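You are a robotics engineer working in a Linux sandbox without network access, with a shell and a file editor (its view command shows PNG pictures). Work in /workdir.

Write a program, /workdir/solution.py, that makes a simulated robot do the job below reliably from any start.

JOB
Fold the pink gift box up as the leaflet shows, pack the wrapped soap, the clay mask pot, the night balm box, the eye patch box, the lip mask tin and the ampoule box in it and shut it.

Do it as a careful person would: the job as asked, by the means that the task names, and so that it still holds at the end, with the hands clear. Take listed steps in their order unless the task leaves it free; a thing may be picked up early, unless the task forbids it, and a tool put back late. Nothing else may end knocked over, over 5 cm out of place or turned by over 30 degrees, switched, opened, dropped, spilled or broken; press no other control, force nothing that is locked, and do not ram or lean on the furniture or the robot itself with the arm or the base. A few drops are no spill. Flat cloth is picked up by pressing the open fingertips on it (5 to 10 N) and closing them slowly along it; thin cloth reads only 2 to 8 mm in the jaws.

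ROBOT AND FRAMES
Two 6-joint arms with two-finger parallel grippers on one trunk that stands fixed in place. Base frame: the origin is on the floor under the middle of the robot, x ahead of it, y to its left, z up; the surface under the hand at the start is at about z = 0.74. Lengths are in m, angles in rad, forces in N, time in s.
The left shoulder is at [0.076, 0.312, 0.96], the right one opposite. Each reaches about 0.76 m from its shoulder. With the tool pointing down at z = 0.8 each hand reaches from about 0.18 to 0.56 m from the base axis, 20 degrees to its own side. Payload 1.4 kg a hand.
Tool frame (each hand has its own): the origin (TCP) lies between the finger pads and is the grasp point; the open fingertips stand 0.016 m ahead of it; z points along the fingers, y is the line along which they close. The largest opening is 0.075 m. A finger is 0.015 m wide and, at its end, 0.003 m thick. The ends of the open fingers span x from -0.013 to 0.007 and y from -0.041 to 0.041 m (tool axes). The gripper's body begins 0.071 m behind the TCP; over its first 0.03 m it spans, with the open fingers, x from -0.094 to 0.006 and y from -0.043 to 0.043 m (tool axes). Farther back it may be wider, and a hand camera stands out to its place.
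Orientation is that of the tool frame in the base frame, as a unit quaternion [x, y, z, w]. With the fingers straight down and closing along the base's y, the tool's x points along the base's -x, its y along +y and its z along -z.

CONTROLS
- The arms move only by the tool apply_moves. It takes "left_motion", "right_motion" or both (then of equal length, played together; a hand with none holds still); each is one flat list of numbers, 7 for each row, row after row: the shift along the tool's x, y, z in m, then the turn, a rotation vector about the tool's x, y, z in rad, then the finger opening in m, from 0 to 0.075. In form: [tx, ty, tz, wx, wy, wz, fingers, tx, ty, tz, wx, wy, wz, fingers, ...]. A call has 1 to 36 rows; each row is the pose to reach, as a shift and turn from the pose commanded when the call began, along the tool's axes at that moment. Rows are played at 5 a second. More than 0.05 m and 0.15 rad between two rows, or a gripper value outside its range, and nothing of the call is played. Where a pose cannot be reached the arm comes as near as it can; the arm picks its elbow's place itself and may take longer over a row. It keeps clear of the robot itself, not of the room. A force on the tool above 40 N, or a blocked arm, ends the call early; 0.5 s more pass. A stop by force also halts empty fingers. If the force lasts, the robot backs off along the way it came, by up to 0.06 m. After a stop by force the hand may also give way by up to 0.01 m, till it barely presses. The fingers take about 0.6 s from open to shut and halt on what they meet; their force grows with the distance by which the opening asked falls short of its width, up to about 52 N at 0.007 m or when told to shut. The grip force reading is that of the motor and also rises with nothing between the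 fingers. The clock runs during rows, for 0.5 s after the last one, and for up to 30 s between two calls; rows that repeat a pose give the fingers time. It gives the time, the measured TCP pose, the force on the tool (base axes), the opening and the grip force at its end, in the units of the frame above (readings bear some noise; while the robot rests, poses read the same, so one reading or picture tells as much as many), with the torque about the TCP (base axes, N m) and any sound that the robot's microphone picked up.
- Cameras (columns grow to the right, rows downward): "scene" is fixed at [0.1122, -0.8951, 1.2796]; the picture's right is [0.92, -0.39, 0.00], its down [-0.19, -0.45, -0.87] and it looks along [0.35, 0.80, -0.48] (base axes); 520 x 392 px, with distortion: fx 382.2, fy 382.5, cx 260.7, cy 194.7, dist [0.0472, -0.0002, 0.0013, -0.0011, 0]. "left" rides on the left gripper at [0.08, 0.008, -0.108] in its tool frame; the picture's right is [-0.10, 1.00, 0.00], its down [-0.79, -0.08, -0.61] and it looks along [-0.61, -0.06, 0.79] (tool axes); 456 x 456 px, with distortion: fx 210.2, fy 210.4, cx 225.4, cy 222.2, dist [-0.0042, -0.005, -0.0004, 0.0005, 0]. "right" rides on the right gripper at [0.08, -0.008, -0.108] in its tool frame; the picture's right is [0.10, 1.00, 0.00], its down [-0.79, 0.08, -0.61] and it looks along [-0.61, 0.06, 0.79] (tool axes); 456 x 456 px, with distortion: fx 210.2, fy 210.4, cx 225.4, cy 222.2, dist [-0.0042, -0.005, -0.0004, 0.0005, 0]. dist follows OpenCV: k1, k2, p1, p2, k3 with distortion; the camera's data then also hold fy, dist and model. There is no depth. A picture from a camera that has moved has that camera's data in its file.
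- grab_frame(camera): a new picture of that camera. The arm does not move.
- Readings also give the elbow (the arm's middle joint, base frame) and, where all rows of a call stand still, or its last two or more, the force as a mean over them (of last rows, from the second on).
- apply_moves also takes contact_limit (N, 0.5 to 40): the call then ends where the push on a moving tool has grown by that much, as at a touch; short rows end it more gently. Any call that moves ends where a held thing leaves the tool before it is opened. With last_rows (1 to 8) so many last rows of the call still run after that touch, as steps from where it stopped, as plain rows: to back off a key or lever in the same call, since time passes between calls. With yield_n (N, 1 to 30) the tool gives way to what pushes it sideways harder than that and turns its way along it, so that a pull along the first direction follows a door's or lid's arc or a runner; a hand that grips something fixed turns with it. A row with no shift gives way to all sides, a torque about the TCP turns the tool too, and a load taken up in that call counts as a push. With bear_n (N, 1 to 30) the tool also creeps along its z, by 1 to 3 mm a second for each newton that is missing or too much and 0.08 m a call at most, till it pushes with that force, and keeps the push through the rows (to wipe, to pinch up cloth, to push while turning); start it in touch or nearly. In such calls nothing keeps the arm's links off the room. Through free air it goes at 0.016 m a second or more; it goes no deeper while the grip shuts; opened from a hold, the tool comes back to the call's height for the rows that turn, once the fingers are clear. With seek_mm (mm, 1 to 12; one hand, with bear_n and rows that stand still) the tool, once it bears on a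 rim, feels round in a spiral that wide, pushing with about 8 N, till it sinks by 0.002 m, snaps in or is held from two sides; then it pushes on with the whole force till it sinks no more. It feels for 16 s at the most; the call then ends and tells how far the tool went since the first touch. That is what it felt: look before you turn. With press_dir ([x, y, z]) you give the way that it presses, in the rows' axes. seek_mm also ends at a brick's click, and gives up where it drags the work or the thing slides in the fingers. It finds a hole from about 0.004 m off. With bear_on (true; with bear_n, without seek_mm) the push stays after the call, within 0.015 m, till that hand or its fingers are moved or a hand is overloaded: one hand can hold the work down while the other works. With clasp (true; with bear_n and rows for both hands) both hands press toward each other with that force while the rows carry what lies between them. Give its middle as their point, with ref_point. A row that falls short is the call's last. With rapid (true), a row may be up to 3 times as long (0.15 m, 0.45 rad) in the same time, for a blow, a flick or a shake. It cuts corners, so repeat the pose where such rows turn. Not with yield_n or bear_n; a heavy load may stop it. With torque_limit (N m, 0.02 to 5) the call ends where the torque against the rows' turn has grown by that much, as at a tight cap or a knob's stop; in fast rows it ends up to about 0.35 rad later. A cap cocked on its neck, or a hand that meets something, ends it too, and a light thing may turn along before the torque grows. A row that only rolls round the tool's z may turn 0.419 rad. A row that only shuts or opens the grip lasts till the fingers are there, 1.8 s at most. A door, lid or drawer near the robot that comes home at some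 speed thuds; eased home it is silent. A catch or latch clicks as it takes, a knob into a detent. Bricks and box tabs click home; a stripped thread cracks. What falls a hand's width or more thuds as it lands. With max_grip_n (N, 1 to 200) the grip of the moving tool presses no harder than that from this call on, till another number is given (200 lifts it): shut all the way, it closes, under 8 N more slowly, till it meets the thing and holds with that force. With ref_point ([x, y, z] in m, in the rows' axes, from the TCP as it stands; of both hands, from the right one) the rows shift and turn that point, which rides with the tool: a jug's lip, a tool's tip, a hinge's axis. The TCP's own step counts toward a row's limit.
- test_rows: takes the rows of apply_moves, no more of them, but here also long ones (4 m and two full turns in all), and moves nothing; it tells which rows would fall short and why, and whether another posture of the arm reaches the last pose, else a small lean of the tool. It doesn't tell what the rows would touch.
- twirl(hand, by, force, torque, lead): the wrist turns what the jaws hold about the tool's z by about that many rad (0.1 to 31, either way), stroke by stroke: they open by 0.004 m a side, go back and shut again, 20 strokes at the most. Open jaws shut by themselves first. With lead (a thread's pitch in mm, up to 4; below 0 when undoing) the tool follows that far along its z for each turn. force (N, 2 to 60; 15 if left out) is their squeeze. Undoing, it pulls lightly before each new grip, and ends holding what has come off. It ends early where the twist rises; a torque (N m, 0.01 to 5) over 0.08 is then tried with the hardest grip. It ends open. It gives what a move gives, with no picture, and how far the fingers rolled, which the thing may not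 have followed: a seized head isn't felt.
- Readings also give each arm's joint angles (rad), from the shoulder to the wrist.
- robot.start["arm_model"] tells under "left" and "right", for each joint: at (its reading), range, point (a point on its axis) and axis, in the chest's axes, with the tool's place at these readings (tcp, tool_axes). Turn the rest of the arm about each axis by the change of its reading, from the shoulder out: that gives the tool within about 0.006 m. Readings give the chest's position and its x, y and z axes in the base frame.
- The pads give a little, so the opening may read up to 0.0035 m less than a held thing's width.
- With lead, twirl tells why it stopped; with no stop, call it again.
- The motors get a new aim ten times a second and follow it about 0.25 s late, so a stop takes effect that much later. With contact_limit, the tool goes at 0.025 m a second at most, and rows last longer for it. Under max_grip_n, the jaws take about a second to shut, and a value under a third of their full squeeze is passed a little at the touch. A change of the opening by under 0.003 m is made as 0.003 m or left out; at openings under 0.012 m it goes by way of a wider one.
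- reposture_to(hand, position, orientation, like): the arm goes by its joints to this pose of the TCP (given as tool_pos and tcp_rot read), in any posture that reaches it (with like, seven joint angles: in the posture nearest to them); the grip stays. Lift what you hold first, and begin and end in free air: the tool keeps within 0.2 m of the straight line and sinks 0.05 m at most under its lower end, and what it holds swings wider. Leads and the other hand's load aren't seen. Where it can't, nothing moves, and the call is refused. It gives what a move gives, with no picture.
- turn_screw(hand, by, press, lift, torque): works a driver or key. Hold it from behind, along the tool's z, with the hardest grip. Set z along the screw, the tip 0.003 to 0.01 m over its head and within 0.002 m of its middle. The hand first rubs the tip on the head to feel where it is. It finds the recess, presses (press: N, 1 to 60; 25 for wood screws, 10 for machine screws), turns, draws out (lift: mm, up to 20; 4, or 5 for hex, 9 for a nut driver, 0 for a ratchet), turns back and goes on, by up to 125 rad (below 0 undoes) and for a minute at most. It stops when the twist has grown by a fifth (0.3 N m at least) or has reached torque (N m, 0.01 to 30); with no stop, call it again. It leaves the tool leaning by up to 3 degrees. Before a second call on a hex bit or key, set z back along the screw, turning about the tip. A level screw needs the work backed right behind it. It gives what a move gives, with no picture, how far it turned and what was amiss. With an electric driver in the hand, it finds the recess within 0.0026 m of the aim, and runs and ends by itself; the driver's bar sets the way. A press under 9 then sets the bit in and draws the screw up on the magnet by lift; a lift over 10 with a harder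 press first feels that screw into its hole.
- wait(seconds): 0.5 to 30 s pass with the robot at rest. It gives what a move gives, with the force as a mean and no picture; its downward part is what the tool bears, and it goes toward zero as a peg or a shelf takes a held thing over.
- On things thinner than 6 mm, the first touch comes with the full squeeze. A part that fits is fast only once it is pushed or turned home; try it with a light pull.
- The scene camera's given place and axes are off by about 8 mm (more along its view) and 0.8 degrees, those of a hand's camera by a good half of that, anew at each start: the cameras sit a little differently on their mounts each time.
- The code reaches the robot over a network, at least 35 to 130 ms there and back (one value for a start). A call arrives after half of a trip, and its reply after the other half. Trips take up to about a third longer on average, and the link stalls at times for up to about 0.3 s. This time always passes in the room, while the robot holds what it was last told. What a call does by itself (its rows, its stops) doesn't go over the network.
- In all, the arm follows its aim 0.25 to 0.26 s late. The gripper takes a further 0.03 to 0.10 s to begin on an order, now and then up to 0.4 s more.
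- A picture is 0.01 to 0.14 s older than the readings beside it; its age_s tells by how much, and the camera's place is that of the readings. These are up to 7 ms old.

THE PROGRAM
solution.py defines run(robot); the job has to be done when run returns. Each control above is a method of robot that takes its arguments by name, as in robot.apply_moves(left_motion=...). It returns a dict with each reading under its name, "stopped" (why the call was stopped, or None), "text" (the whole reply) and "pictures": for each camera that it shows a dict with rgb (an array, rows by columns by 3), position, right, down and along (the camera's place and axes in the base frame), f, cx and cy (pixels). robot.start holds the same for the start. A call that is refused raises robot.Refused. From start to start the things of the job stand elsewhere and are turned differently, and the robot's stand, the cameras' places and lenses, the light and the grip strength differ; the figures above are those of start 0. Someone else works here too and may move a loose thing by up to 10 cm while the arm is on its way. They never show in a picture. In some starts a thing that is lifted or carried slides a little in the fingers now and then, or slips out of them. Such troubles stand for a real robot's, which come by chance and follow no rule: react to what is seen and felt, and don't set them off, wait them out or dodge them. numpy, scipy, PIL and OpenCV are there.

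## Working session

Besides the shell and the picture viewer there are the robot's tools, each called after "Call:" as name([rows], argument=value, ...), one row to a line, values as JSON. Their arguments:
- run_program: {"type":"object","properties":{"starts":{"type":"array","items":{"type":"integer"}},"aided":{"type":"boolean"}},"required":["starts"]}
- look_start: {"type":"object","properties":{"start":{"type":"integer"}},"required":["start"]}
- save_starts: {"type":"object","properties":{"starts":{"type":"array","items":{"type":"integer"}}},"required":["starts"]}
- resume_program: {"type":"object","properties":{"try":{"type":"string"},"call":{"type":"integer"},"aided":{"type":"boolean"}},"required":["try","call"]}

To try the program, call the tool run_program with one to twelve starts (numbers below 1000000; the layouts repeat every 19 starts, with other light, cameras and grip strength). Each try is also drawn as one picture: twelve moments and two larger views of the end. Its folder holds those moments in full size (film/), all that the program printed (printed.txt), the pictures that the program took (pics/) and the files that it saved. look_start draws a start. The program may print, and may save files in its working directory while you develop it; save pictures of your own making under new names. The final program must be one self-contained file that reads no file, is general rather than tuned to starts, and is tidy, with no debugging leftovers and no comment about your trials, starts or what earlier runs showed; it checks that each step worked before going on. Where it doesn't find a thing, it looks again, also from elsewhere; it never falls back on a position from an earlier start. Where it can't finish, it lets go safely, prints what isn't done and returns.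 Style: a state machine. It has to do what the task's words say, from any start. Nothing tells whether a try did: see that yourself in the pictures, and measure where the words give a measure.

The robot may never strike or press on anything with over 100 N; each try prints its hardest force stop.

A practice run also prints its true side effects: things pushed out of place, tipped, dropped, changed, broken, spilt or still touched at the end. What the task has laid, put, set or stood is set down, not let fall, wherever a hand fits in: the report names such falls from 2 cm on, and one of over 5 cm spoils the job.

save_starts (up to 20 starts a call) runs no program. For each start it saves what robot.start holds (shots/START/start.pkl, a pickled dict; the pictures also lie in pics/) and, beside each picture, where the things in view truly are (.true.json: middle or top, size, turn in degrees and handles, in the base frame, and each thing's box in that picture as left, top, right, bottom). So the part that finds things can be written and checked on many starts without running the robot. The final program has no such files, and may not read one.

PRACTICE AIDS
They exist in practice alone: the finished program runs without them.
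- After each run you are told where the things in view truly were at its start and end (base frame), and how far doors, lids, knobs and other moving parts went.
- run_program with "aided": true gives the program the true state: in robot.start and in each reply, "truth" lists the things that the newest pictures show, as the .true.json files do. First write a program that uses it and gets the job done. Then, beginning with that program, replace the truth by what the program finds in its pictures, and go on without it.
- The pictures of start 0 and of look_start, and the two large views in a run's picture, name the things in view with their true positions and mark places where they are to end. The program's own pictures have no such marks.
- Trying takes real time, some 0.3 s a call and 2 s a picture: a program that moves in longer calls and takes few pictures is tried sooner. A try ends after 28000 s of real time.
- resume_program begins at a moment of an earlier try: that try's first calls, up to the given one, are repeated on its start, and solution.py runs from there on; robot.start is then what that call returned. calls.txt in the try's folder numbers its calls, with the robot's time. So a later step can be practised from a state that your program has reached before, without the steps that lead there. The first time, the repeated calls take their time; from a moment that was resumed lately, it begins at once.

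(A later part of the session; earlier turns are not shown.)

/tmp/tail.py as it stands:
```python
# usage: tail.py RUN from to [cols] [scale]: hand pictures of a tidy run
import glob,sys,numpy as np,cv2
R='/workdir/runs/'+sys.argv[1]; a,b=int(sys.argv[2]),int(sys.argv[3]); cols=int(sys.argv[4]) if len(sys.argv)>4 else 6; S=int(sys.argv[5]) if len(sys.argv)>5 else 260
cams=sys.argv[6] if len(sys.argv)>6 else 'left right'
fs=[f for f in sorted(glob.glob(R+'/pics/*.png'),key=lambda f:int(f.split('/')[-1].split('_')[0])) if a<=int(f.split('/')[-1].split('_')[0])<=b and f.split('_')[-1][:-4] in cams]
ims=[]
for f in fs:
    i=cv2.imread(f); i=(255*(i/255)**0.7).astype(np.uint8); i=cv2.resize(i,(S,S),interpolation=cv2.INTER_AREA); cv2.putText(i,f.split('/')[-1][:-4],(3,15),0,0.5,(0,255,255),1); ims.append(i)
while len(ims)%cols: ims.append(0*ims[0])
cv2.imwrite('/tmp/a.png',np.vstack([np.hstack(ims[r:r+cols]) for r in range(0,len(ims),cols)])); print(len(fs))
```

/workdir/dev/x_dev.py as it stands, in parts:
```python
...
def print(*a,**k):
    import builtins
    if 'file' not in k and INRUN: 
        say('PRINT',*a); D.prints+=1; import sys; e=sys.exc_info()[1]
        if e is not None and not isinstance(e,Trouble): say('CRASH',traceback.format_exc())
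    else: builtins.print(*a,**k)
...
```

Call:
resume_program(try="089_start97", call=1048, aided=true)

```text
start 97: the program ran to its end; ended at 1630 s after 3 calls; force stops 0; side effects: gift box front is still touched; gift box lid is still touched; picture: runs/090_start97/film.png
truly, at the start (base frame, m): pink gift box middle [0.385, -0.135, 0.741], turned 151.0 degrees; wrapped soap middle [0.51, 0.266, 0.755], turned -89.0 degrees; pink gift box inside top [0.384, -0.136, 0.742], turned 151.0 degrees; clay mask pot middle [0.519, 0.176, 0.755], turned -72.0 degrees; night balm box middle [0.598, 0.184, 0.755], turned -90.0 degrees; eye patch box middle [0.43, 0.258, 0.754], turned -80.0 degrees; lip mask tin middle [0.439, 0.168, 0.753], turned -93.0 degrees; ampoule box middle [0.59, 0.274, 0.753], turned -81.0 degrees; pink gift box right side middle [0.278, -0.076, 0.741], turned to 0.0 degrees (shut 90.0, open 0.0); pink gift box right front ear middle [0.327, 0.013, 0.741], turned to -0.0 degrees (shut 90.0, open 0.0); pink gift box right back ear middle [0.23, -0.164, 0.741], turned to 0.0 degrees (shut 90.0, open 0.0); pink gift box front wall middle [0.433, -0.047, 0.741], turned to -0.0 degrees (shut 90.0, open 0.0); pink gift box wall top middle [0.447, -0.022, 0.741], turned to -0.0 degrees (shut 90.0, open 0.0); pink gift box back wall middle [0.336, -0.223, 0.741], turned to -0.0 degrees (shut 90.0, open 0.0); pink gift box inner wall middle [0.46, 0.003, 0.741], turned to -0.0 degrees (shut 90.0, open 0.0); goods tray middle [0.514, 0.221, 0.747], turned -84.0 degrees
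truly, at the end (base frame, m): pink gift box middle [0.354, -0.015, 0.741], turned -178.0 degrees; wrapped soap middle [0.302, -0.05, 0.753], turned 92.0 degrees; clay mask pot middle [0.299, 0.012, 0.753], turned -146.0 degrees; night balm box middle [0.406, 0.014, 0.753], turned -89.0 degrees; eye patch box middle [0.407, -0.043, 0.752], turned -88.0 degrees; lip mask tin middle [0.353, 0.016, 0.751], turned -121.0 degrees; ampoule box middle [0.358, -0.046, 0.751], turned -87.0 degrees; pink gift box front wall middle [0.351, 0.059, 0.767], turned to 90.5 degrees (shut 90.0, open 0.0); pink gift box wall top middle [0.351, 0.056, 0.793], turned to 86.4 degrees (shut 90.0, open 0.0); pink gift box back wall middle [0.356, -0.089, 0.767], turned to 90.8 degrees (shut 90.0, open 0.0); pink gift box lid middle [0.355, -0.046, 0.85], turned to 36.5 degrees (shut 90.0, open 0.0); pink gift box left back ear middle [0.425, -0.079, 0.767], turned to 102.0 degrees (shut 90.0, open 0.0); pink gift box right back ear middle [0.288, -0.086, 0.766], turned to 98.3 degrees (shut 90.0, open 0.0); pink gift box left lid wing middle [0.443, -0.024, 0.84], turned to 99.2 degrees (shut 90.0, open 0.0); pink gift box left side middle [0.45, -0.011, 0.767], turned to 89.1 degrees (shut 90.0, open 0.0); pink gift box right lid wing middle [0.257, -0.032, 0.84], turned to 78.0 degrees (shut 90.0, open 0.0)
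truly, parts that move: pink gift box right side turns from 90 (shut) to 0 (open) degrees: 0 at the start, 0 to 159.1 on the way, 91.5 at the end; pink gift box right front ear turns from 90 (shut) to 0 (open) degrees: -0 at the start, -47.1 to 142.2 on the way, 90 at the end; pink gift box right back ear turns from 90 (shut) to 0 (open) degrees: 0 at the start, -47.5 to 172 on the way, 98.3 at the end; pink gift box front wall turns from 90 (shut) to 0 (open) degrees: -0 at the start, -1.1 to 92.7 on the way, 90.5 at the end; pink gift box wall top turns from 90 (shut) to 0 (open) degrees: -0 at the start, -0.3 to 88.4 on the way, 86.4 at the end; pink gift box back wall turns from 90 (shut) to 0 (open) degrees: -0 at the start, -1 to 90.8 on the way, 90.8 at the end; pink gift box inner wall turns from 90 (shut) to 0 (open) degrees: -0 at the start, -0.2 to 156.4 on the way, 92.8 at the end; pink gift box left side turns from 90 (shut) to 0 (open) degrees: -0 at the start, -0 to 153.3 on the way, 89.1 at the end
: [0.056, 0.044, 0.02], 'yaw': -88.0, 'tilt': 0, 'foot_top_z': [0.742, 0.762]}
scene {'name': 'lip mask tin', 'centre': [0.353, 0.016, 0.751], 'size': [0.042, 0.042, 0.018], 'yaw': -121.0, 'tilt': 0, 'foot_top_z': [0.742, 0.76]}
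scene {'name': 'ampoule box', 'centre': [0.358, -0.046, 0.751], 'size': [0.06, 0.034, 0.018], 'yaw': -87.0, 'tilt': 0, 'foot_top_z': [0.742, 0.76]}
scene {'name': 'pink gift box front wall', 'centre': [0.351, 0.059, 0.767], 'moves': 'turns', 'axis': [1.0, 0.04, 0.0], 'pivot': [0.351, 0.059, 0.741], 'now': 90.5, 'shut_open'
scene {'name': 'pink gift box wall top', 'centre': [0.351, 0.056, 0.793], 'moves': 'turns', 'axis': [1.0, 0.04, 0.0], 'pivot': [0.351, 0.059, 0.793], 'now': 86.4, 'shut_open': 
scene {'name': 'pink gift box inner wall', 'centre': [0.351, 0.054, 0.768], 'handles': [[0.351, 0.054, 0.75]], 'moves': 'turns', 'axis': [1.0, 0.04, 0.0], 'pivot': [0.351, 0.05
scene {'name': 'pink gift box back wall', 'centre': [0.356, -0.089, 0.767], 'moves': 'turns', 'axis': [-1.0, -0.04, 0.0], 'pivot': [0.356, -0.09, 0.741], 'now': 90.8, 'shut_ope
scene {'name': 'pink gift box left front ear', 'centre': [0.418, 0.06, 0.767], 'handles': [[0.395, 0.059, 0.757]], 'moves': 'turns', 'axis': [0.02, 0.0, 1.0], 'pivot': [0.447, 
scene {'name': 'pink gift box lid', 'centre': [0.355, -0.046, 0.85], 'moves': 'turns', 'axis': [-1.0, -0.04, 0.0], 'pivot': [0.356, -0.089, 0.793], 'now': 36.5, 'shut_open': [9
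scene {'name': 'pink gift box right front ear', 'centre': [0.285, 0.054, 0.766], 'handles': [[0.307, 0.055, 0.761]], 'moves': 'turns', 'axis': [-0.02, 0.0, -1.0], 'pivot': [0.2
scene {'name': 'pink gift box left back ear', 'centre': [0.425, -0.08, 0.767], 'handles': [[0.404, -0.077, 0.757]], 'moves': 'turns', 'axis': [-0.02, 0.0, -1.0], 'pivot': [0.45
left {'name': 'pink gift box lid', 'centre': [0.355, -0.046, 0.85], 'moves': 'turns', 'axis': [-1.0, -0.04, 0.0], 'pivot': [0.356, -0.089, 0.793], 'now': 36.5, 'shut_open': [9
right {'name': 'pink gift box lid', 'centre': [0.355, -0.046, 0.85], 'moves': 'turns', 'axis': [-1.0, -0.04, 0.0], 'pivot': [0.356, -0.089, 0.793], 'now': 36.5, 'shut_open': [9
right {'name': 'pink gift box left lid wing', 'centre': [0.443, -0.024, 0.84], 'handles': [[0.44, -0.004, 0.84]], 'moves': 'turns', 'axis': [-0.02, 0.61, 0.8], 'pivot': [0.447,
right {'name': 'pink gift box right lid wing', 'centre': [0.257, -0.032, 0.84], 'handles': [[0.253, -0.011, 0.84]], 'moves': 'turns', 'axis': [0.02, -0.61, -0.8], 'pivot': [0.2
```

```bash
cd /workdir; head -12 runs/090_start97/printed.txt | cut -c1-200; ls runs/090_start97/pics; python3 - <<'E'
import cv2,glob,numpy as np
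fs=sorted(glob.glob('/workdir/runs/090_start97/pics/*.png'))[-3:]
ims=[]
for f in fs:
    i=cv2.imread(f); 
    if 'scene' in f: i=i[80:290,110:350]
    i=(255*(i/255)**0.6).astype(np.uint8); ims.append(cv2.resize(i,(600,560),interpolation=cv2.INTER_CUBIC))
cv2.imwrite('/tmp/a.png',np.hstack(ims))
E
```

```text
stopped None
left_tool_pos [0.3537, 0.07, 0.7848]
left_tcp_rot [-0.035, 0.925, -0.378, 0.006]
left_force [-0.8, 5.3, 3.5]
left_gripper_width 0.0
left_grip_force 45.9
right_tool_pos [0.3555, -0.0976, 0.8146]
right_tcp_rot [-0.039, 0.941, 0.334, 0.02]
right_force [0.3, -12.6, 13.7]
right_gripper_width 0.0748
right_grip_force 0.2
scene {'name': 'pink gift box', 'centre': [0.354, -0.015, 0.741], 'size': [0.192, 0.149, 0.002], 'yaw': -178.0, 'tilt': 0, 'foot_top_z': [0.74, 0.742]}
1116_scene.json
1116_scene.png
1117_left.json
1117_left.png
1118_right.json
1118_right.png
```

View /tmp/a.png

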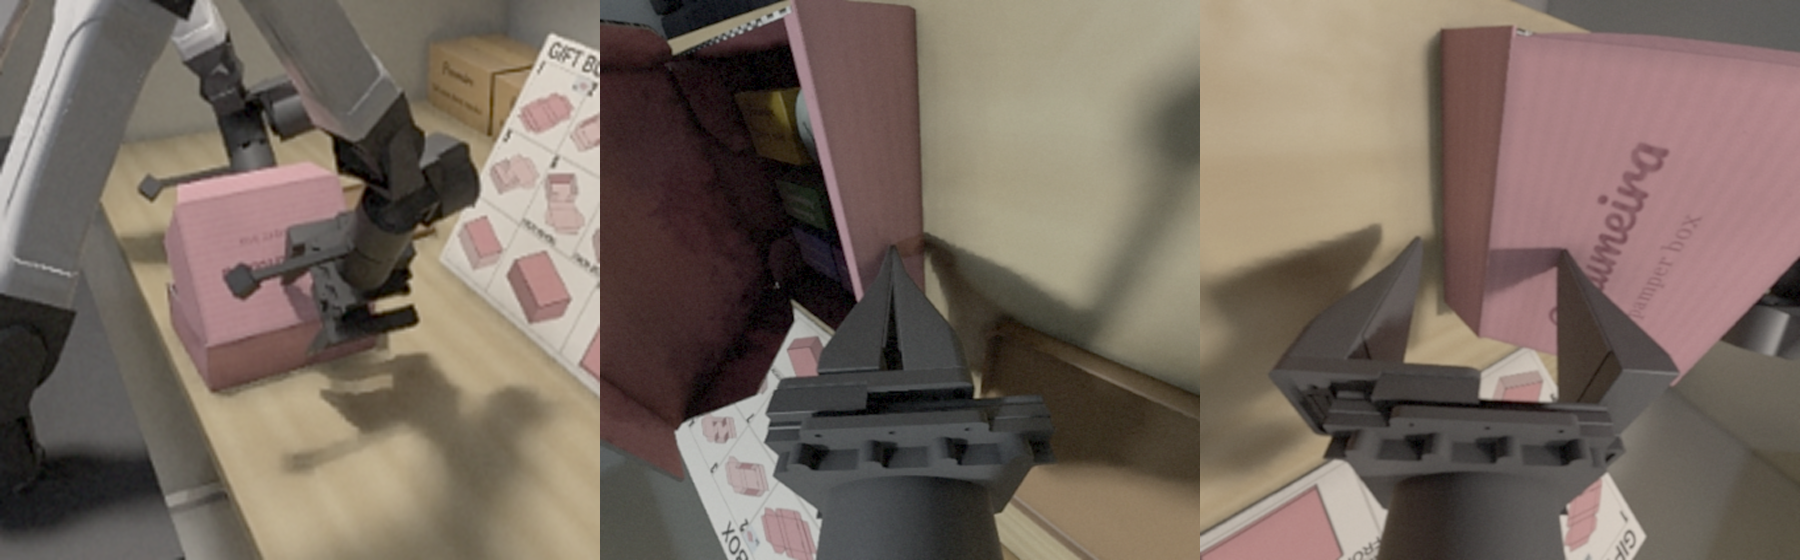

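```bash
cd /workdir; cat > solution.py <<'E'
def run(robot):
    s = robot.start
    print({k: s[k] for k in s if k.endswith(("tool_pos", "tcp_rot", "_force", "width"))})
    seen = {}
    for c in ("scene", "left", "right"):
        for t in robot.grab_frame(camera=c).get("truth") or []:
            seen[t["name"]] = t
    print([(n[14:], t.get("now", t["centre"])) for n, t in seen.items() if n.startswith("pink")], seen.get("goods tray", {}).get("centre"))
E
cat /tmp/taps.py; sed -n '/^class Clamp/,/^class Scoop/p' dev/p7_fold.py; sed -n '/^class Pinch/,/^class Clamp/p' dev/p7_fold.py
```

```text
import glob,re,sys
for d in sorted(glob.glob('/workdir/runs/07[6-9]_*')+glob.glob('/workdir/runs/080_*')+glob.glob('/workdir/runs/087_*')+glob.glob('/workdir/runs/089_*')):
    try: L=open(d+'/log.txt').read().split('\n')
    except: continue
    cur={'nw':None,'fw':None}; o={'nw':[],'fw':[]}; act=None
    for l in L:
        m=re.search(r"STROKE (\w+) \['(near|far) wing'\]",l)
        if m and not act: act=[m[1],m[2][0]+'w',cur[m[2][0]+'w'],0]
        for k,v in re.findall(r' (nw|fw)=(-?\d+)',l):
            cur[k]=int(v)
            if act and act[1]==k: act[3]=max(act[3],int(v))
        if ' LOOK ' in l or ' GLANCE ' in l:
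            est=dict((k,(int(a),int(b),q)) for k,a,b,q in re.findall(r' (nw|fw) (-?\d+)/(-?\d+)(\??)',l))
            for k in est:
                if not est[k][2]: cur[k]=est[k][1]
            if act and ' LOOK ' in l:
                if act[0] in('Tap','Clamp') and act[1] in est: o[act[1]].append('%s%s>%d>%d%s(%d)'%(act[0][0],act[2],act[3],est[act[1]][1],est[act[1]][2],est[act[1]][0]))
                act=None
        if 'STROKE Shut' in l and not (o['nw'] and o['nw'][-1][0]=='S'):
            for k in o: o[k].append('S%s'%cur[k])
    if o['nw'] or o['fw']: print(d.split('/')[-1].replace('_start',' '),'N',' '.join(o['nw']),'| F',' '.join(o['fw']))
class Clamp(Stroke):
    """One fingertip stands on the card behind a panel that is up, and the other one lays the
    panel down flat towards it."""
    RADIUS = 0.03                       # of the place where the outer fingertip pushes

    def __init__(self, box, name, side, pitch):
        self.crease, self.side, self.pitch = edge_crease(box, name, 0.0), side, pitch
        self.inset = self.crease.length + 0.007
        self.place = self.crease.at(-self.inset - PAD, 0)
        self.footing = [self.place]
        self.expect(name, 20, 110)

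    def pose(self, roll, width, place):
        sole = [0.0015 - 0.0055 * np.sign(self.pitch), self.side * (width / 2 + PAD), TIP[2]]
        return tool_at(place, self.crease.grip(90 + roll, self.side, self.pitch), sole), width

    def at(self, angle, place):
        """With the outer fingertip on the panel at an angle of it."""
        out, up, _ = self.RADIUS * heading(angle) + [self.inset, 0, 0]
        return self.pose(math.degrees(math.atan2(up, out)), math.hypot(out, up), place)

    def poses(self):
        T = self.pose(7, OPEN, self.place)[0]
        return [shifted(T, 0.014 * self.crease.out + z * UP) for z in (0.08, 0.011)] + [T] + [
            self.at(angle, self.place)[0] for angle in (90, 125, 180)]

    def hover(self):
        return self.poses()[0], OPEN

    def play(self, arm):
        over, beside, T = self.poses()[:3]
        arm.move(beside, step=0.025)
        arm.bear(T, self.place, 10.0)
        place = self.place + (arm.tool()[2, 3] - T[2, 3]) * UP
        rows = [self.pose(20, OPEN, place)] + [self.at(a, place) for a in range(60, 186, 8)]
        path = [(arm.pressing(T, place, 10 * UP), width) for T, width in rows]
        arm.move(*path, hold=4, max_grip_n=200)
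        arm.move(*path[::-1])
        arm.lift_off()
        arm.move(over)


def clamp_down(rig, name):
    return perform(rig, lambda box, *kind: Clamp(box, name, *kind),
                   {(side, pitch): 0.1 * abs(pitch) for side in (1, -1)
                    for pitch in (0, 12, -12, 24, -24)}, arms=[rig.right])


class Scoop(Stroke):
class Pinch(Stroke):
    """The hand holds a panel by its faces, over its edge, and swings it about the crease."""
    LIFT = 0.005                        # the crease is held a little off the table

    def __init__(self, box, name, side, pitch, last):
        self.crease, self.angle = edge_crease(box, name, 0.0), raised(box, name)
        self.side, self.pitch, self.last = side, pitch, last
        self.first = float(np.clip(52 + self.angle, 55, max(self.angle, 80)))
        edge = self.crease.at(self.crease.length, self.angle)
        room = (edge[2] - TABLE - 0.003) / self.crease.way(self.first)[2]
        self.depth = min(room - 0.006 * abs(math.sin(math.radians(pitch))), 0.02)
        self.footing = [self.crease.at(-0.02, 0)]
        self.expect(name, 0, 100)

    def pose(self, angle, lift=0.0, aside=0.0):
        """With the panel's edge between the fingers, at an angle of the panel."""
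        R = self.crease.grip(max(angle, self.first), self.side, self.pitch)
        edge = self.crease.at(self.crease.length, angle) + lift * UP
        return tool_at(edge - self.depth * self.crease.way(max(angle, self.first))
                       + aside * R[:, 1] * self.side, R)

    def approach(self):
        """Over the edge and round it, with the outer finger just clear of it."""
        T = self.pose(self.angle, aside=0.008)
        ends = carry(T, [[x, y, TIP[2]] for x in (-0.004, 0.007) for y in (-0.025, 0.025)])
        T = shifted(T, UP * max(TABLE + 0.003 - ends[:, 2].min(), 0.0))
        return [shifted(T, 0.075 * UP), shifted(T, 0.015 * UP - 0.012 * T[:3, 2]), T]

    def hover(self):
        return self.approach()[0], 0.044

    def poses(self):
        return self.approach() + [self.pose(a, self.LIFT)
                                  for a in np.linspace(self.first, self.last, 5)]

    def play(self, arm):
        _, near, T = self.approach()
        arm.move(near, hold=1)
        arm.settle()
        arm.move(T, step=0.01)
        arm.move((self.pose(self.angle), 0.018), step=0.004)
        arm.move(width=0, hold=2, max_grip_n=12)
        angles = np.linspace(self.angle, self.last, int(abs(self.last - self.angle) / 8) + 2)
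        arm.move(*[self.pose(a, self.LIFT * min(k / 3, 1)) for k, a in enumerate(angles)][1:],
                 hold=2, max_grip_n=35)
        rest = max(0.53 * self.last + 3, self.first)
        arm.move(*[self.pose(a, 0.5 * self.LIFT) for a in np.linspace(self.last, rest, 8)[1:]])
        arm.move(width=0.04, hold=1, max_grip_n=200)
        arm.move(shifted(arm.goal, 0.04 * self.crease.way(rest)))


def swing_up(rig, name, *lasts):
    """Pinch a panel whose edge is off the table and fold it to the first of some angles that
    there is room for."""
    return perform(rig, lambda box, *kind: Pinch(box, name, *kind),
                   {(side, pitch, last): 0.2 * abs(pitch) + 5 * k for k, last in enumerate(lasts)
                    for side in (1, -1) for pitch in (0, 15, -15, 28, -28)}, arms=[rig.right])


class Clamp(Stroke):
```

Call:
resume_program(try="089_start97", call=1042, aided=true)

```text
start 97: the program crashed; ended at 1613 s after 3 calls; force stops 0; side effects: none; picture: runs/091_start97/film.png
truly, at the start (base frame, m): pink gift box middle [0.385, -0.135, 0.741], turned 151.0 degrees; wrapped soap middle [0.51, 0.266, 0.755], turned -89.0 degrees; pink gift box inside top [0.384, -0.136, 0.742], turned 151.0 degrees; clay mask pot middle [0.519, 0.176, 0.755], turned -72.0 degrees; night balm box middle [0.598, 0.184, 0.755], turned -90.0 degrees; eye patch box middle [0.43, 0.258, 0.754], turned -80.0 degrees; lip mask tin middle [0.439, 0.168, 0.753], turned -93.0 degrees; ampoule box middle [0.59, 0.274, 0.753], turned -81.0 degrees; pink gift box right side middle [0.278, -0.076, 0.741], turned to 0.0 degrees (shut 90.0, open 0.0); pink gift box right front ear middle [0.327, 0.013, 0.741], turned to -0.0 degrees (shut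 90.0, open 0.0); pink gift box right back ear middle [0.23, -0.164, 0.741], turned to 0.0 degrees (shut 90.0, open 0.0); pink gift box front wall middle [0.433, -0.047, 0.741], turned to -0.0 degrees (shut 90.0, open 0.0); pink gift box wall top middle [0.447, -0.022, 0.741], turned to -0.0 degrees (shut 90.0, open 0.0); pink gift box back wall middle [0.336, -0.223, 0.741], turned to -0.0 degrees (shut 90.0, open 0.0); pink gift box inner wall middle [0.46, 0.003, 0.741], turned to -0.0 degrees (shut 90.0, open 0.0); goods tray middle [0.514, 0.221, 0.747], turned -84.0 degrees
truly, at the end (base frame, m): pink gift box middle [0.354, -0.025, 0.741], turned -177.0 degrees; wrapped soap middle [0.303, -0.061, 0.753], turned 92.0 degrees; pink gift box inside top [0.354, -0.026, 0.742], turned -177.0 degrees; clay mask pot middle [0.3, 0.001, 0.753], turned -145.0 degrees; night balm box middle [0.406, 0.004, 0.753], turned -89.0 degrees; eye patch box middle [0.408, -0.053, 0.752], turned -88.0 degrees; lip mask tin middle [0.353, 0.005, 0.751], turned -120.0 degrees; ampoule box middle [0.359, -0.056, 0.751], turned -87.0 degrees; pink gift box lid flap middle [0.367, -0.287, 0.831], turned to 51.7 degrees (shut 90.0, open 0.0); pink gift box lid middle [0.364, -0.214, 0.785], turned to -1.3 degrees (shut 90.0, open 0.0); pink gift box left lid wing middle [0.453, -0.206, 0.805], turned to 99.2 degrees (shut 90.0, open 0.0); pink gift box right lid wing middle [0.267, -0.215, 0.805], turned to 78.6 degrees (shut 90.0, open 0.0); pink gift box back wall middle [0.359, -0.123, 0.751], turned to 21.8 degrees (shut 90.0, open 0.0); pink gift box right back ear middle [0.29, -0.099, 0.766], turned to 92.3 degrees (shut 90.0, open 0.0); pink gift box left back ear middle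 [0.426, -0.093, 0.767], turned to 91.3 degrees (shut 90.0, open 0.0); pink gift box right side middle [0.259, -0.029, 0.767], turned to 91.5 degrees (shut 90.0, open 0.0)
truly, parts that move: pink gift box right side turns from 90 (shut) to 0 (open) degrees: 0 at the start, 0 to 159.1 on the way, 91.5 at the end; pink gift box right front ear turns from 90 (shut) to 0 (open) degrees: -0 at the start, -47.1 to 142.2 on the way, 89.6 at the end; pink gift box right back ear turns from 90 (shut) to 0 (open) degrees: 0 at the start, -47.5 to 172 on the way, 92.3 at the end; pink gift box front wall turns from 90 (shut) to 0 (open) degrees: -0 at the start, -1.1 to 92.7 on the way, 89.5 at the end; pink gift box wall top turns from 90 (shut) to 0 (open) degrees: -0 at the start, -0.3 to 88.4 on the way, 86.4 at the end; pink gift box back wall turns from 90 (shut) to 0 (open) degrees: -0 at the start, -1 to 21.8 on the way, 21.8 at the end; pink gift box inner wall turns from 90 (shut) to 0 (open) degrees: -0 at the start, -0.2 to 156.4 on the way, 92.8 at the end; pink gift box left side turns from 90 (shut) to 0 (open) degrees: -0 at the start, -0 to 153.3 on the way, 89.1 at the end
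{'left_tool_pos': [0.2642, 0.3775, 0.9558], 'left_tcp_rot': [-0.026, 1.0, -0.004, 0.016], 'left_force': [-2.3, -1.0, -1.1], 'left_gripper_width': 0.0748, 'left_grip_force': 0.0, 'right_tool_pos': [0.3634, -0.3482, 0.8449], 'right_tcp_rot': [-0.033, 0.952, 0.304, 0.014], 'right_force': [-3.7, 3.6, 1.2], 'right_gripper_width': 0.0, 'right_grip_force': 43.2}
Traceback (most recent call last):
  File "solution.py", line 8, in run
    print([(n[14:], t.get("now", t["centre"])) for n, t in seen.items() if n.startswith("pink")], seen.get("goods tray", {}).get("centre"))
                                 ~^^^^^^^^^^
KeyError: 'centre'
```

Call:
resume_program(try="089_start97", call=1052, aided=true)

```text
start 97: the program ran to its end; ended at 1636 s after 3 calls; force stops 0; side effects: gift box front is still touched; gift box lid is still touched; picture: runs/092_start97/film.png
truly, at the start (base frame, m): pink gift box middle [0.385, -0.135, 0.741], turned 151.0 degrees; wrapped soap middle [0.51, 0.266, 0.755], turned -89.0 degrees; pink gift box inside top [0.384, -0.136, 0.742], turned 151.0 degrees; clay mask pot middle [0.519, 0.176, 0.755], turned -72.0 degrees; night balm box middle [0.598, 0.184, 0.755], turned -90.0 degrees; eye patch box middle [0.43, 0.258, 0.754], turned -80.0 degrees; lip mask tin middle [0.439, 0.168, 0.753], turned -93.0 degrees; ampoule box middle [0.59, 0.274, 0.753], turned -81.0 degrees; pink gift box right side middle [0.278, -0.076, 0.741], turned to 0.0 degrees (shut 90.0, open 0.0); pink gift box right front ear middle [0.327, 0.013, 0.741], turned to -0.0 degrees (shut 90.0, open 0.0); pink gift box right back ear middle [0.23, -0.164, 0.741], turned to 0.0 degrees (shut 90.0, open 0.0); pink gift box front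 wall middle [0.433, -0.047, 0.741], turned to -0.0 degrees (shut 90.0, open 0.0); pink gift box wall top middle [0.447, -0.022, 0.741], turned to -0.0 degrees (shut 90.0, open 0.0); pink gift box back wall middle [0.336, -0.223, 0.741], turned to -0.0 degrees (shut 90.0, open 0.0); pink gift box inner wall middle [0.46, 0.003, 0.741], turned to -0.0 degrees (shut 90.0, open 0.0); goods tray middle [0.514, 0.221, 0.747], turned -84.0 degrees
truly, at the end (base frame, m): pink gift box middle [0.355, -0.025, 0.741], turned -178.0 degrees; wrapped soap middle [0.304, -0.055, 0.753], turned 92.0 degrees; clay mask pot middle [0.301, 0.005, 0.753], turned -145.0 degrees; night balm box middle [0.408, 0.008, 0.753], turned -89.0 degrees; eye patch box middle [0.409, -0.049, 0.752], turned -88.0 degrees; ampoule box middle [0.36, -0.052, 0.751], turned -87.0 degrees; pink gift box front wall middle [0.352, 0.05, 0.767], turned to 89.5 degrees (shut 90.0, open 0.0); pink gift box wall top middle [0.352, 0.048, 0.793], turned to 86.3 degrees (shut 90.0, open 0.0); pink gift box lid middle [0.357, -0.066, 0.856], turned to 27.0 degrees (shut 90.0, open 0.0); pink gift box lid flap middle [0.355, -0.012, 0.923], turned to 51.7 degrees (shut 90.0, open 0.0); pink gift box left lid wing middle [0.445, -0.043, 0.85], turned to 99.2 degrees (shut 90.0, open 0.0); pink gift box back wall middle [0.358, -0.099, 0.767], turned to 90.5 degrees (shut 90.0, open 0.0); pink gift box right lid wing middle [0.259, -0.051, 0.85], turned to 76.6 degrees (shut 90.0, open 0.0); pink gift box left back ear middle [0.427, -0.093, 0.767], turned to 92.4 degrees (shut 90.0, open 0.0); pink gift box left side middle [0.452, -0.021, 0.767], turned to 89.1 degrees (shut 90.0, open 0.0); pink gift box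 right back ear middle [0.291, -0.098, 0.766], turned to 93.1 degrees (shut 90.0, open 0.0)
truly, parts that move: pink gift box right side turns from 90 (shut) to 0 (open) degrees: 0 at the start, 0 to 0 on the way, 0 at the end; pink gift box right front ear turns from 90 (shut) to 0 (open) degrees: -0 at the start, -0 to -0 on the way, -0 at the end; pink gift box right back ear turns from 90 (shut) to 0 (open) degrees: 0 at the start, 0 to 100.1 on the way, 93.1 at the end; pink gift box front wall turns from 90 (shut) to 0 (open) degrees: -0 at the start, -0 to 90.5 on the way, 89.5 at the end; pink gift box wall top turns from 90 (shut) to 0 (open) degrees: -0 at the start, -0 to 86.4 on the way, 86.3 at the end; pink gift box back wall turns from 90 (shut) to 0 (open) degrees: -0 at the start, -0 to 90.9 on the way, 90.5 at the end; pink gift box inner wall turns from 90 (shut) to 0 (open) degrees: -0 at the start, -0 to 92.9 on the way, 92.9 at the end; pink gift box lid turns from 90 (shut) to 0 (open) degrees: 36.6 at the start, 25.3 to 36.6 on the way, 27 at the end
{'left_tool_pos': [0.3542, 0.0699, 0.7846], 'left_tcp_rot': [-0.033, 0.926, -0.377, 0.008], 'left_force': [-3.1, 1.6, 1.8], 'left_gripper_width': 0.02, 'left_grip_force': 0.1, 'right_tool_pos': [0.3592, -0.0851, 0.8819], 'right_tcp_rot': [-0.037, 0.945, 0.324, 0.031], 'right_force': [0.1, -0.3, 0.3], 'right_gripper_width': 0.0745, 'right_grip_force': 0.1}
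[('', [0.355, -0.025, 0.741]), ('front wall', 89.5), ('wall top', 86.3), ('lid', 27.0), ('lid flap', 51.7), ('left lid wing', 99.2), ('back wall', 90.5), ('right lid wing', 76.6), ('left back ear', 92.4), ('left side', 89.1), ('right back ear', 93.1)] None
```

```bash
cd /workdir; cp bak_089/solution_tidy.py solution.py; cat dev/p4_know.py; sed -n 1,200p dev/x_dev.py | head -150
```

```text
# ---------------------------------------------------------------- what is known

SLOT = {name: k for k, name in enumerate(["x", "y", "yaw"] + CREASES)}
OWN = len(SLOT)
ERRORS = {"left": slice(OWN, OWN + 9), "right": slice(OWN + 9, OWN + 18),
          "scene": slice(OWN + 18, OWN + 24)}
VIEW_DOUBT = np.repeat([0.0012, 0.005], 3)      # what is left of a camera's error in each picture


def choices(step=4.0, **ranges):
    """All the ways that creases may stand, from ranges in degrees."""
    found = [{}]
    for name, (low, high) in ranges.items():
        angles = np.radians(np.linspace(low, high, int((high - low) / step) + 2))
        found = [folds | {name.replace("_", " "): angle} for folds in found for angle in angles]
    return found


class Estimate:
    """The box's place and creases, each arm's errors (offsets of its joints and its base) and
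    the error of the scene camera's pose, with their covariance."""

    def __init__(self):
        arm = np.diag(np.r_[np.radians([0.5, 0.4, 0.4, 3.0, 1.8, 1.8]), 0.004, 0.004, 0.004])
        arm[6, 3] = 0.25 * arm[3, 3]        # the wrist's offset is made up for at the base
        self.mean = np.zeros(OWN + 24)
        self.cov = block_diag(np.eye(3), 1e-5 * np.eye(OWN - 3), arm @ arm.T, arm @ arm.T,
                              np.diag(np.repeat([0.008, 0.014], 3) ** 2))

    @staticmethod
    def box_of(state):
        return Box(*state[:3], dict(zip(CREASES, state[3:OWN])))

    @property
    def box(self):
        return self.box_of(self.mean)

    def angle(self, crease):
        return math.degrees(self.mean[SLOT[crease]])

    def doubt(self, name):
        return math.sqrt(self.cov[SLOT[name], SLOT[name]])

    def assume(self, name, value, doubt):
        k = SLOT[name]
        self.cov[k], self.cov[:, k] = 0, 0
        self.mean[k], self.cov[k, k] = value, doubt ** 2

    def loosen(self, doubt, *names):
        for name in names:
            self.cov[SLOT[name], SLOT[name]] += doubt ** 2

    def disturb(self, doubt):
        """The box may have moved by about that much."""
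        self.loosen(doubt, "x", "y")
        self.loosen(5 * doubt, "yaw")

    def place(self, box, doubt):
        for name, value, scale in (("x", box.x, 1), ("y", box.y, 1), ("yaw", box.yaw, 5)):
            self.assume(name, value, scale * doubt)

    @staticmethod
    def arm_gain(J):
        """How an arm's errors move its tool."""
        return np.c_[J, np.eye(6)[:, :3]]

    def arm_error(self, hand, J):
        return self.arm_gain(J) @ self.mean[ERRORS[hand]]

    def learn(self, hand, slopes, miss, doubt):
        """Take in one measure that depends on an arm's errors."""
        row = np.zeros(len(self.mean))
        row[ERRORS[hand]] = slopes
        spread = self.cov @ row
        gain = spread / (row @ spread + doubt ** 2)
        self.mean, self.cov = self.mean + gain * miss, self.cov - np.outer(gain, spread)

    def search(self, views, box, reach, groups=()):
        """Slide and turn the box, and try the creases' choices, till it covers the pink best."""
        def cover(box):
            return sum(view.cover(box) for view in views)
        for step in np.geomspace(max(reach / 2, 0.004), 0.002, 4):
            for group in groups if step > 0.003 else ():
                box = max((box.folded(folds) for folds in group), key=cover)
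            best = cover(box)
            for _ in range(8):
                moves = [box.moved(box.x + dx, box.y + dy, box.yaw + 6 * da) for dx, dy, da
                         in step * np.vstack([np.eye(3), -np.eye(3)])]
                moves += [box.turned(side * 6 * step, [0, v, 0])
                          for side in (1, -1) for v in (0.12, -0.15)]
                scores = [cover(moved) for moved in moves]
                if max(scores) <= best:
                    break
                box, best = moves[int(np.argmax(scores))], max(scores)
        return box

    def refine(self, views, state, reaches, without=()):
        """Fit everything to the edges in the pictures, from a first guess. It gives the state
        with each view's own error, and its information."""
        size = len(self.mean)
        prior = block_diag(np.linalg.inv(self.cov), *[np.diag(VIEW_DOUBT ** -2.0)] * len(views))
        centre = np.r_[self.mean, np.zeros(6 * len(views))]
        state = np.r_[state, centre[len(state):]]
        left_out = sum((CARRIES[name] for name in without), np.zeros(len(PANELS), int)) > 0
        gains = [np.zeros((6, len(state))) for _ in views]
        for k, (view, gain) in enumerate(zip(views, gains)):
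            gain[:, ERRORS[view.camera]] = view.gain
            gain[:, size + 6 * k:size + 6 * k + 6] = np.eye(6)
        for reach in reaches:
            box, rows, misses, weights = self.box_of(state), [], [], []
            for view, gain in zip(views, gains):
                view.correct(gain @ state)
                seen = Edges(view, box)
                miss, sure = seen.match(reach)
                own, camera = seen.slopes(box, CREASES)
                row = camera @ gain
                row[:, :OWN] = own
                rows.append(row)
                misses.append(miss)
                weights.append(0.5 * sure * ~left_out[seen.owner] * (~seen.line | (reach < 9)))
            step, information, _ = robust_step(
                np.vstack(rows), np.concatenate(misses), np.concatenate(weights),
                prior, state - centre, reach)
            state = state + step
        for view, gain in zip(views, gains):
            view.correct(gain @ state)
        return state, information

    def update(self, views, groups=(), least=0.52):
        """Take in new pictures; each group lists the ways that some creases may stand now. It tells
        whether they show at least a share of the box's edges, and only then keeps what they show."""
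        for view in views:
            view.correct(view.gain @ self.mean[ERRORS[view.camera]])
        box = self.search(views, self.box, 2 * self.doubt("x"), groups)
        loose = [name for group in groups for name in group[0]]
        for name in loose:
            self.assume(name, box.folds[name], 0.15)
        unsure = any(np.diag(self.cov)[ERRORS[view.camera]][3] > 4e-4 for view in views)
        state = self.refine(views, np.r_[box.x, box.y, box.yaw, self.mean[3:]],
                            (24, 17, 12, 8, 5) if unsure else (10, 7, 5), loose)[0]
        for group in groups:
            box = self.box_of(state)
            boxes = sorted((box.folded(folds) for folds in group),
                           key=lambda box: -sum(view.cover(box) for view in views))[:40]
            box = max(boxes, key=lambda box: sum(
                Edges(view, box).evidence() + view.cover(box) / 12 for view in views))
            for name in group[0]:
                state[SLOT[name]] = self.mean[SLOT[name]] = box.folds[name]
        state, information = self.refine(views, state, (5, 4, 3, 3))
        shown = np.concatenate([Edges(view, self.box_of(state)).shown() for view in views])
        self.agreement = shown.sum() / (len(shown) + 10)
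        if self.agreement < least:
            return False
        size = len(self.mean)
        self.mean, self.cov = state[:size], np.linalg.inv(information)[:size, :size]
        return True

    def update_widely(self, views, groups, least):
        """As update; where the pictures agree only so-so, it also tries that the box has moved
        farther than was expected."""
        wide = copy.deepcopy(self)
        seen = self.update(views, groups, least)
        if self.agreement < 0.67:
            wide.disturb(0.02)
            if wide.update(views, groups, least) and wide.agreement > self.agreement + 0.03:
                self.mean, self.cov, self.agreement, seen = wide.mean, wide.cov, wide.agreement, True
        return seen

    def find(self, view):
        """Look for the box anywhere on the table, in the scene picture."""
        view.correct(self.mean[ERRORS["scene"]])
        x, y = np.meshgrid(np.arange(0.1, 0.85, 0.005), np.arange(-0.8, 0.5, 0.005))
        pink = view.read(view.pink, view.project(np.stack([x, y, np.full(x.shape, TABLE)], -1)))
        blob = largest(cv2.erode((pink > 0.2).astype(np.uint8), np.ones((3, 3))))
        if not blob.any():
            return False
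        middle = self.box.moved(0, 0, 0).corners().mean(0)
        boxes = []
        for yaw in np.radians(np.arange(-180, 180, 15)):
            off = turn(UP, yaw) @ middle
            boxes.append(self.box.moved(x[blob].mean() - off[0], y[blob].mean() - off[1], yaw))
        boxes = sorted(boxes, key=view.cover)[-8:]
        self.place(max((self.search([view], box, 0.05) for box in boxes), key=view.cover), 0.02)
        return True


# ---- development harness
import pickle, os, copy, time, io, inspect, traceback
np.set_printoptions(linewidth=220,suppress=True,precision=3)
INRUN='runs' in os.getcwd()
LOG=open('log.txt','w') if INRUN else None
NAMES={'right side':'near','left side':'far','front wall':'front','wall top':'top','inner wall':'inner','back wall':'back','lid':'lid','lid flap':'flap','right lid wing':'near wing','left lid wing':'far wing','right front ear':'near front ear','left front ear':'far front ear','right back ear':'near back ear','left back ear':'far back ear'}
ITEMS=['wrapped soap','clay mask pot','night balm box','eye patch box','lip mask tin','ampoule box']
CHEAT=False; RESUME=None; UNTIL=None; MAXT=3000; MAXFAIL=4
class D:
    n=0; log={}; T={}; fresh=[]; tag=''; prints=0; fails=0
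class Enough(BaseException): pass
def say(*a): print(f'#{D.n}',*a,file=LOG,flush=True)
def print(*a,**k):
    import builtins
    if 'file' not in k and INRUN: 
        say('PRINT',*a); D.prints+=1; import sys; e=sys.exc_info()[1]
        if e is not None and not isinstance(e,Trouble): say('CRASH',traceback.format_exc())
    else: builtins.print(*a,**k)
_call=Rig.call
def _note(rig,r):
    if r.get('truth'): D.fresh=[t['name'].replace('pink gift box ','') for t in r['truth']]
    for t in r.get('truth') or []: D.T[t['name'].replace('pink gift box ','')]=t
    D.log[D.n]=dict(last={k:v for k,v in rig.reading.items() if k not in('pictures','truth','arm_model')},T=dict(D.T),fresh=list(D.fresh),pics=dict(r.get('pictures') or {}),tag=D.tag,aim={h:a.aim for h,a in rig.arms.items()},mem={'tag':D.tag})
def _logged(rig,name,**kw):
    if rig.reading['time']>MAXT: raise Enough('time')
    r=_call(rig,name,**kw); D.n+=1; _note(rig,r)
    if name not in('grab_frame','test_rows'):
        f=inspect.currentframe().f_back; who=[]
        while f and len(who)<2:
            if f.f_code.co_name not in('move','call','main','run','<module>','<genexpr>','_perform') and not (f.f_code.co_name=='play' and isinstance(f.f_locals.get('self'),Arm)): who.append(f.f_code.co_name)
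            f=f.f_back
        for h in HANDS:
            if h+'_motion' in kw: st(rig.arms[h],'  '+'<'.join(who))
    if name=='apply_moves' and 'out of reach' in r['text']: say('SHORT',[x for x in r['text'].split('\n') if 'out of reach' in x][0][55:])
    if r.get('stopped'): say('STOP',r['stopped'][:110])
    if r.get('heard'): say('SOUND',r['heard'])
    return r
Rig.call=_logged
def truebox():
    b=D.T['pink gift box']; return Box(b['centre'][0],b['centre'][1],np.radians((b['yaw']+360)%360-180),{v:np.radians(D.T[k]['now']) for k,v in NAMES.items() if k in D.T})
def short(n): return ''.join(w[0] if i or ' ' in n else w for i,w in enumerate(n.split()))
def truth():
    if 'pink gift box' not in D.T: return ''
    b=D.T['pink gift box']
    return f"[{b['centre'][0]*1000:.0f} {b['centre'][1]*1000:.0f} {(b['centre'][2]-0.741)*1000:.0f} y{(b['yaw']+360)%360-180:.0f} t{b['tilt']}] "+' '.join(f"{short(v)}={D.T[k]['now']:.0f}" for k,v in NAMES.items() if k in D.fresh and abs(D.T[k]['now'])>0.7)
def st(arm,tag=''):
    T=arm.tool(); say(tag,arm.hand[0],'tip',((carry(T,TIP)-[0,0,TABLE])*1000).round().astype(int),'err',((carry(T,TIP)-carry(arm.goal,TIP))*1000).round().astype(int),f"w {arm.get('gripper_width')*1000:.1f} g {arm.get('grip_force'):.0f} F",np.round(arm.get('force')).astype(int),truth())
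class _P(pickle.Pickler):
    def persistent_id(s,o): return o.__name__ if isinstance(o,type) and globals().get(o.__name__) is o and o.__module__==__name__ else None
class _U(pickle.Unpickler):
    def persistent_load(s,i): return globals()[i]
def Pick(o):
    f=io.BytesIO(); _P(f).dump(o); return f.getvalue()
def Unpick(b): return _U(io.BytesIO(b)).load()
def snap(job):
    rig=job.rig; robot=rig.robot; keep=rig.reading; rig.robot=None
    rig.reading={k:v for k,v in keep.items() if k not in('pictures','truth')}
    D.log[D.n]['state']=Pick(job); rig.robot=robot; rig.reading=keep
_turn=Job.take_turn
def _take_turn(job):
    if UNTIL and job.waiting[0][1]==UNTIL: raise Enough('until')
    snap(job); D.tag=job.waiting[0][1]; say('TURN',D.tag,job.turns,f"t={job.rig.reading['time']:.0f}"); before=D.prints; _turn(job)
    D.fails=D.fails+1 if D.prints>before else 0
    if D.fails>=MAXFAIL: raise Enough('troubles')
Job.take_turn=_take_turn
_perform0=perform
def _perform(rig,plan,kinds,*a,**k):
    def told(box,*kind):
        s=plan(box,*kind)
        if box.x!=0: say('STROKE',type(s).__name__,[n for n in PANELS if s.outcomes and n in s.outcomes[0][0]],kind)
        return s
    t=time.time(); ok=_perform0(rig,told,kinds,*a,**k)
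    if not ok: say('NOROOM',f'{time.time()-t:.0f}s')
    return ok
perform=_perform
_slide=Rig.slide
def _logged_slide(rig,goal):
    say('SLIDE','by %.0f %.0f %.0f'%tuple((goal-rig.estimate.mean[:3])*[1000,1000,57.3]),'haul' if rig.handles() else 'drag'); ok=_slide(rig,goal)
    if not ok: say('BARRED')
    return ok
Rig.slide=_logged_slide
def main(job): job.run()
def run(robot):
    if robot.start.get('time',9)>1:
        L=pickle.load(open('/workdir/states/%s.pkl'%os.getcwd().split('_')[-1],'rb')); D.n=max(L); e=L[D.n]; D.T=dict(e['T']); D.fresh=e['fresh']
        D.log=L; job=Unpick(e['state']); job.rig.robot=robot; job.rig.left.laden=job.rig.right.laden=False; job.waiting=list(Job.STATES[-len(job.waiting):])
    else:
        job=Job(robot); _note(job.rig,robot.start); D.log[0]['start']={k:v for k,v in robot.start.items() if k!='pictures'}
    try: main(job)
    except (Trouble,Enough) as e: say('END',repr(e))
    except Exception: say('CRASH',traceback.format_exc())
    finally: say('FIN',f"t={job.rig.reading['time']:.0f}",truth()); pickle.dump(D.log,open('log.pkl','wb'))
_update=Estimate.update
def _logged_update(E,views,groups=(),least=0.52):
    before=Pick((E,[(v.camera,v.given,v.pivot,v.gain,np.packbits(v.free>0)) for v in views],list(groups))); t=time.time()
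    mean0,cov0=E.mean.copy(),E.cov.copy()
    ok=_update(E,views,groups,least); D.log[D.n].setdefault('updates',[]).append(before); o=''
    if 'pink gift box' in D.T:
        b=truebox(); c=carry(E.box.frame(),[0,0.002,0]); o=f"err {np.array([(c[0]-b.x)*1000,(c[1]-b.y)*1000,np.degrees(E.mean[2]-b.yaw)]).round(1)} "
        o+=' '.join(f"{short(v)} {E.angle(v):.0f}/{D.T[k]['now']:.0f}{'' if k in D.fresh else '?'}" if k in D.T else f"{short(v)} {E.angle(v):.0f}/-" for k,v in NAMES.items() if abs(E.angle(v))>2.5 or abs(D.T.get(k,{}).get('now',0))>2.5)
    else: o=' '.join(f"{short(v)} {E.angle(v):.0f}" for v in NAMES.values() if abs(E.angle(v))>2.5)
    bad=False
    if 'pink gift box' in D.T and D.n>0:
        wrong=[v for k,v in NAMES.items() if k in D.fresh and v not in('top','inner') and abs(E.angle(v)-D.T[k]['now'])>10]
        bad=not ok or wrong or np.hypot(c[0]-b.x,c[1]-b.y)>0.013 or ('inner wall' in D.fresh and abs(E.angle('top')+E.angle('inner')-np.degrees(b.folds['top']+b.folds['inner']))>14)
    say('GLANCE' if inspect.currentframe().f_back.f_code.co_name=='glance' else 'LOOK','BAD' if bad else 'good',ok,f'{E.agreement:.2f} at {E.mean[0]:.3f} {E.mean[1]:.3f} {np.degrees(E.mean[2]):.0f}',o,f'{time.time()-t:.1f}s')
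    if bad and CHEAT:
        E.mean,E.cov=mean0,cov0
        c=carry(b.frame(),[0,-0.002,0]); E.place(Box(c[0],c[1],b.yaw),0.003)
        for k,v in NAMES.items():
            if k in D.fresh: E.assume(v,np.radians(D.T[k]['now']),0.03)
        return True
    return ok
Estimate.update=_logged_update
def tv(*names):
    inv={v:k for k,v in NAMES.items()}
    return ' '.join(f"{short(n)}={D.T[inv[n]]['now']:.1f}{'' if inv[n] in D.fresh else '?'}" for n in names if inv[n] in D.T)
def local(arm):
    return (carry(inverse(truebox().frame()),carry(arm.tool(),TIP))*1000+[0,2,0]).round().astype(int)
def item_err(it):
    t=D.T.get(it.name)
    if t is None: return ''
    T=it.place; dy=(math.degrees(math.atan2(T[1,0],T[0,0]))-t['yaw']+it.period/2)%it.period-it.period/2
    return f"{it.name[:3]} {(T[0,3]-t['centre'][0])*1000:.0f},{(T[1,3]-t['centre'][1])*1000:.0f}"+('' if it.is_round else f",{dy:.0f}")+('' if it.name in D.fresh else '?')
def item_true(it):
    t=D.T.get(it.name)
    if t is None or 'pink gift box' not in D.T: return ''
    c=carry(inverse(truebox().frame()),t['centre'])*1000+[0,2,0]
    return f"{it.name[:3]} true uvz {c.round().astype(int)} yaw {(t['yaw']-D.T['pink gift box']['yaw'])%180:.0f} tilt {t['tilt']}"
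_notice=Item.notice
def _logged_notice(it,view,sought):
    ok=_notice(it,view,sought)
    if ok: D.seen.append(item_err(it) or it.name[:3])
    return ok
Item.notice=_logged_notice
_behold=Packer.behold
def _logged_behold(P,arm,item,sought=None):
    D.seen=[]; before=[(i.place,i.lost) for i in P.items]; ok=_behold(P,arm,item,sought)
    D.log[D.n]['behold']=(arm.hand,before,D.lastview.pose,np.packbits(D.lastview.free>0))
    say('SEE',inspect.currentframe().f_back.f_code.co_name,item.name[:3],ok,'|',' | '.join(D.seen),'||',item_true(item)); return ok
Packer.behold=_logged_behold
_view=Rig.view
def _logged_view(rig,camera):
    D.lastview=_view(rig,camera); return D.lastview
Rig.view=_logged_view
_fetch=Packer.fetch
def _logged_fetch(P,item,grip,put):
    say('FETCH',item.name,grip.arm.hand,grip.kind[1:],f'w{grip.width*1000:.0f}','seat %.0f %.0f %.0f'%tuple((put.seat[:3,3]-[0,0,FLOOR])*1000) if put.seat is not None else 'spot %.2f %.2f'%tuple(put.spot[:2,3]),f'{put.cost:.1f}')
```

```bash
cd /workdir; python3 /tmp/tail.py 089_start97 560 945 8 230 "right"; cp /tmp/a.png /tmp/b.png
```

```text
40
```

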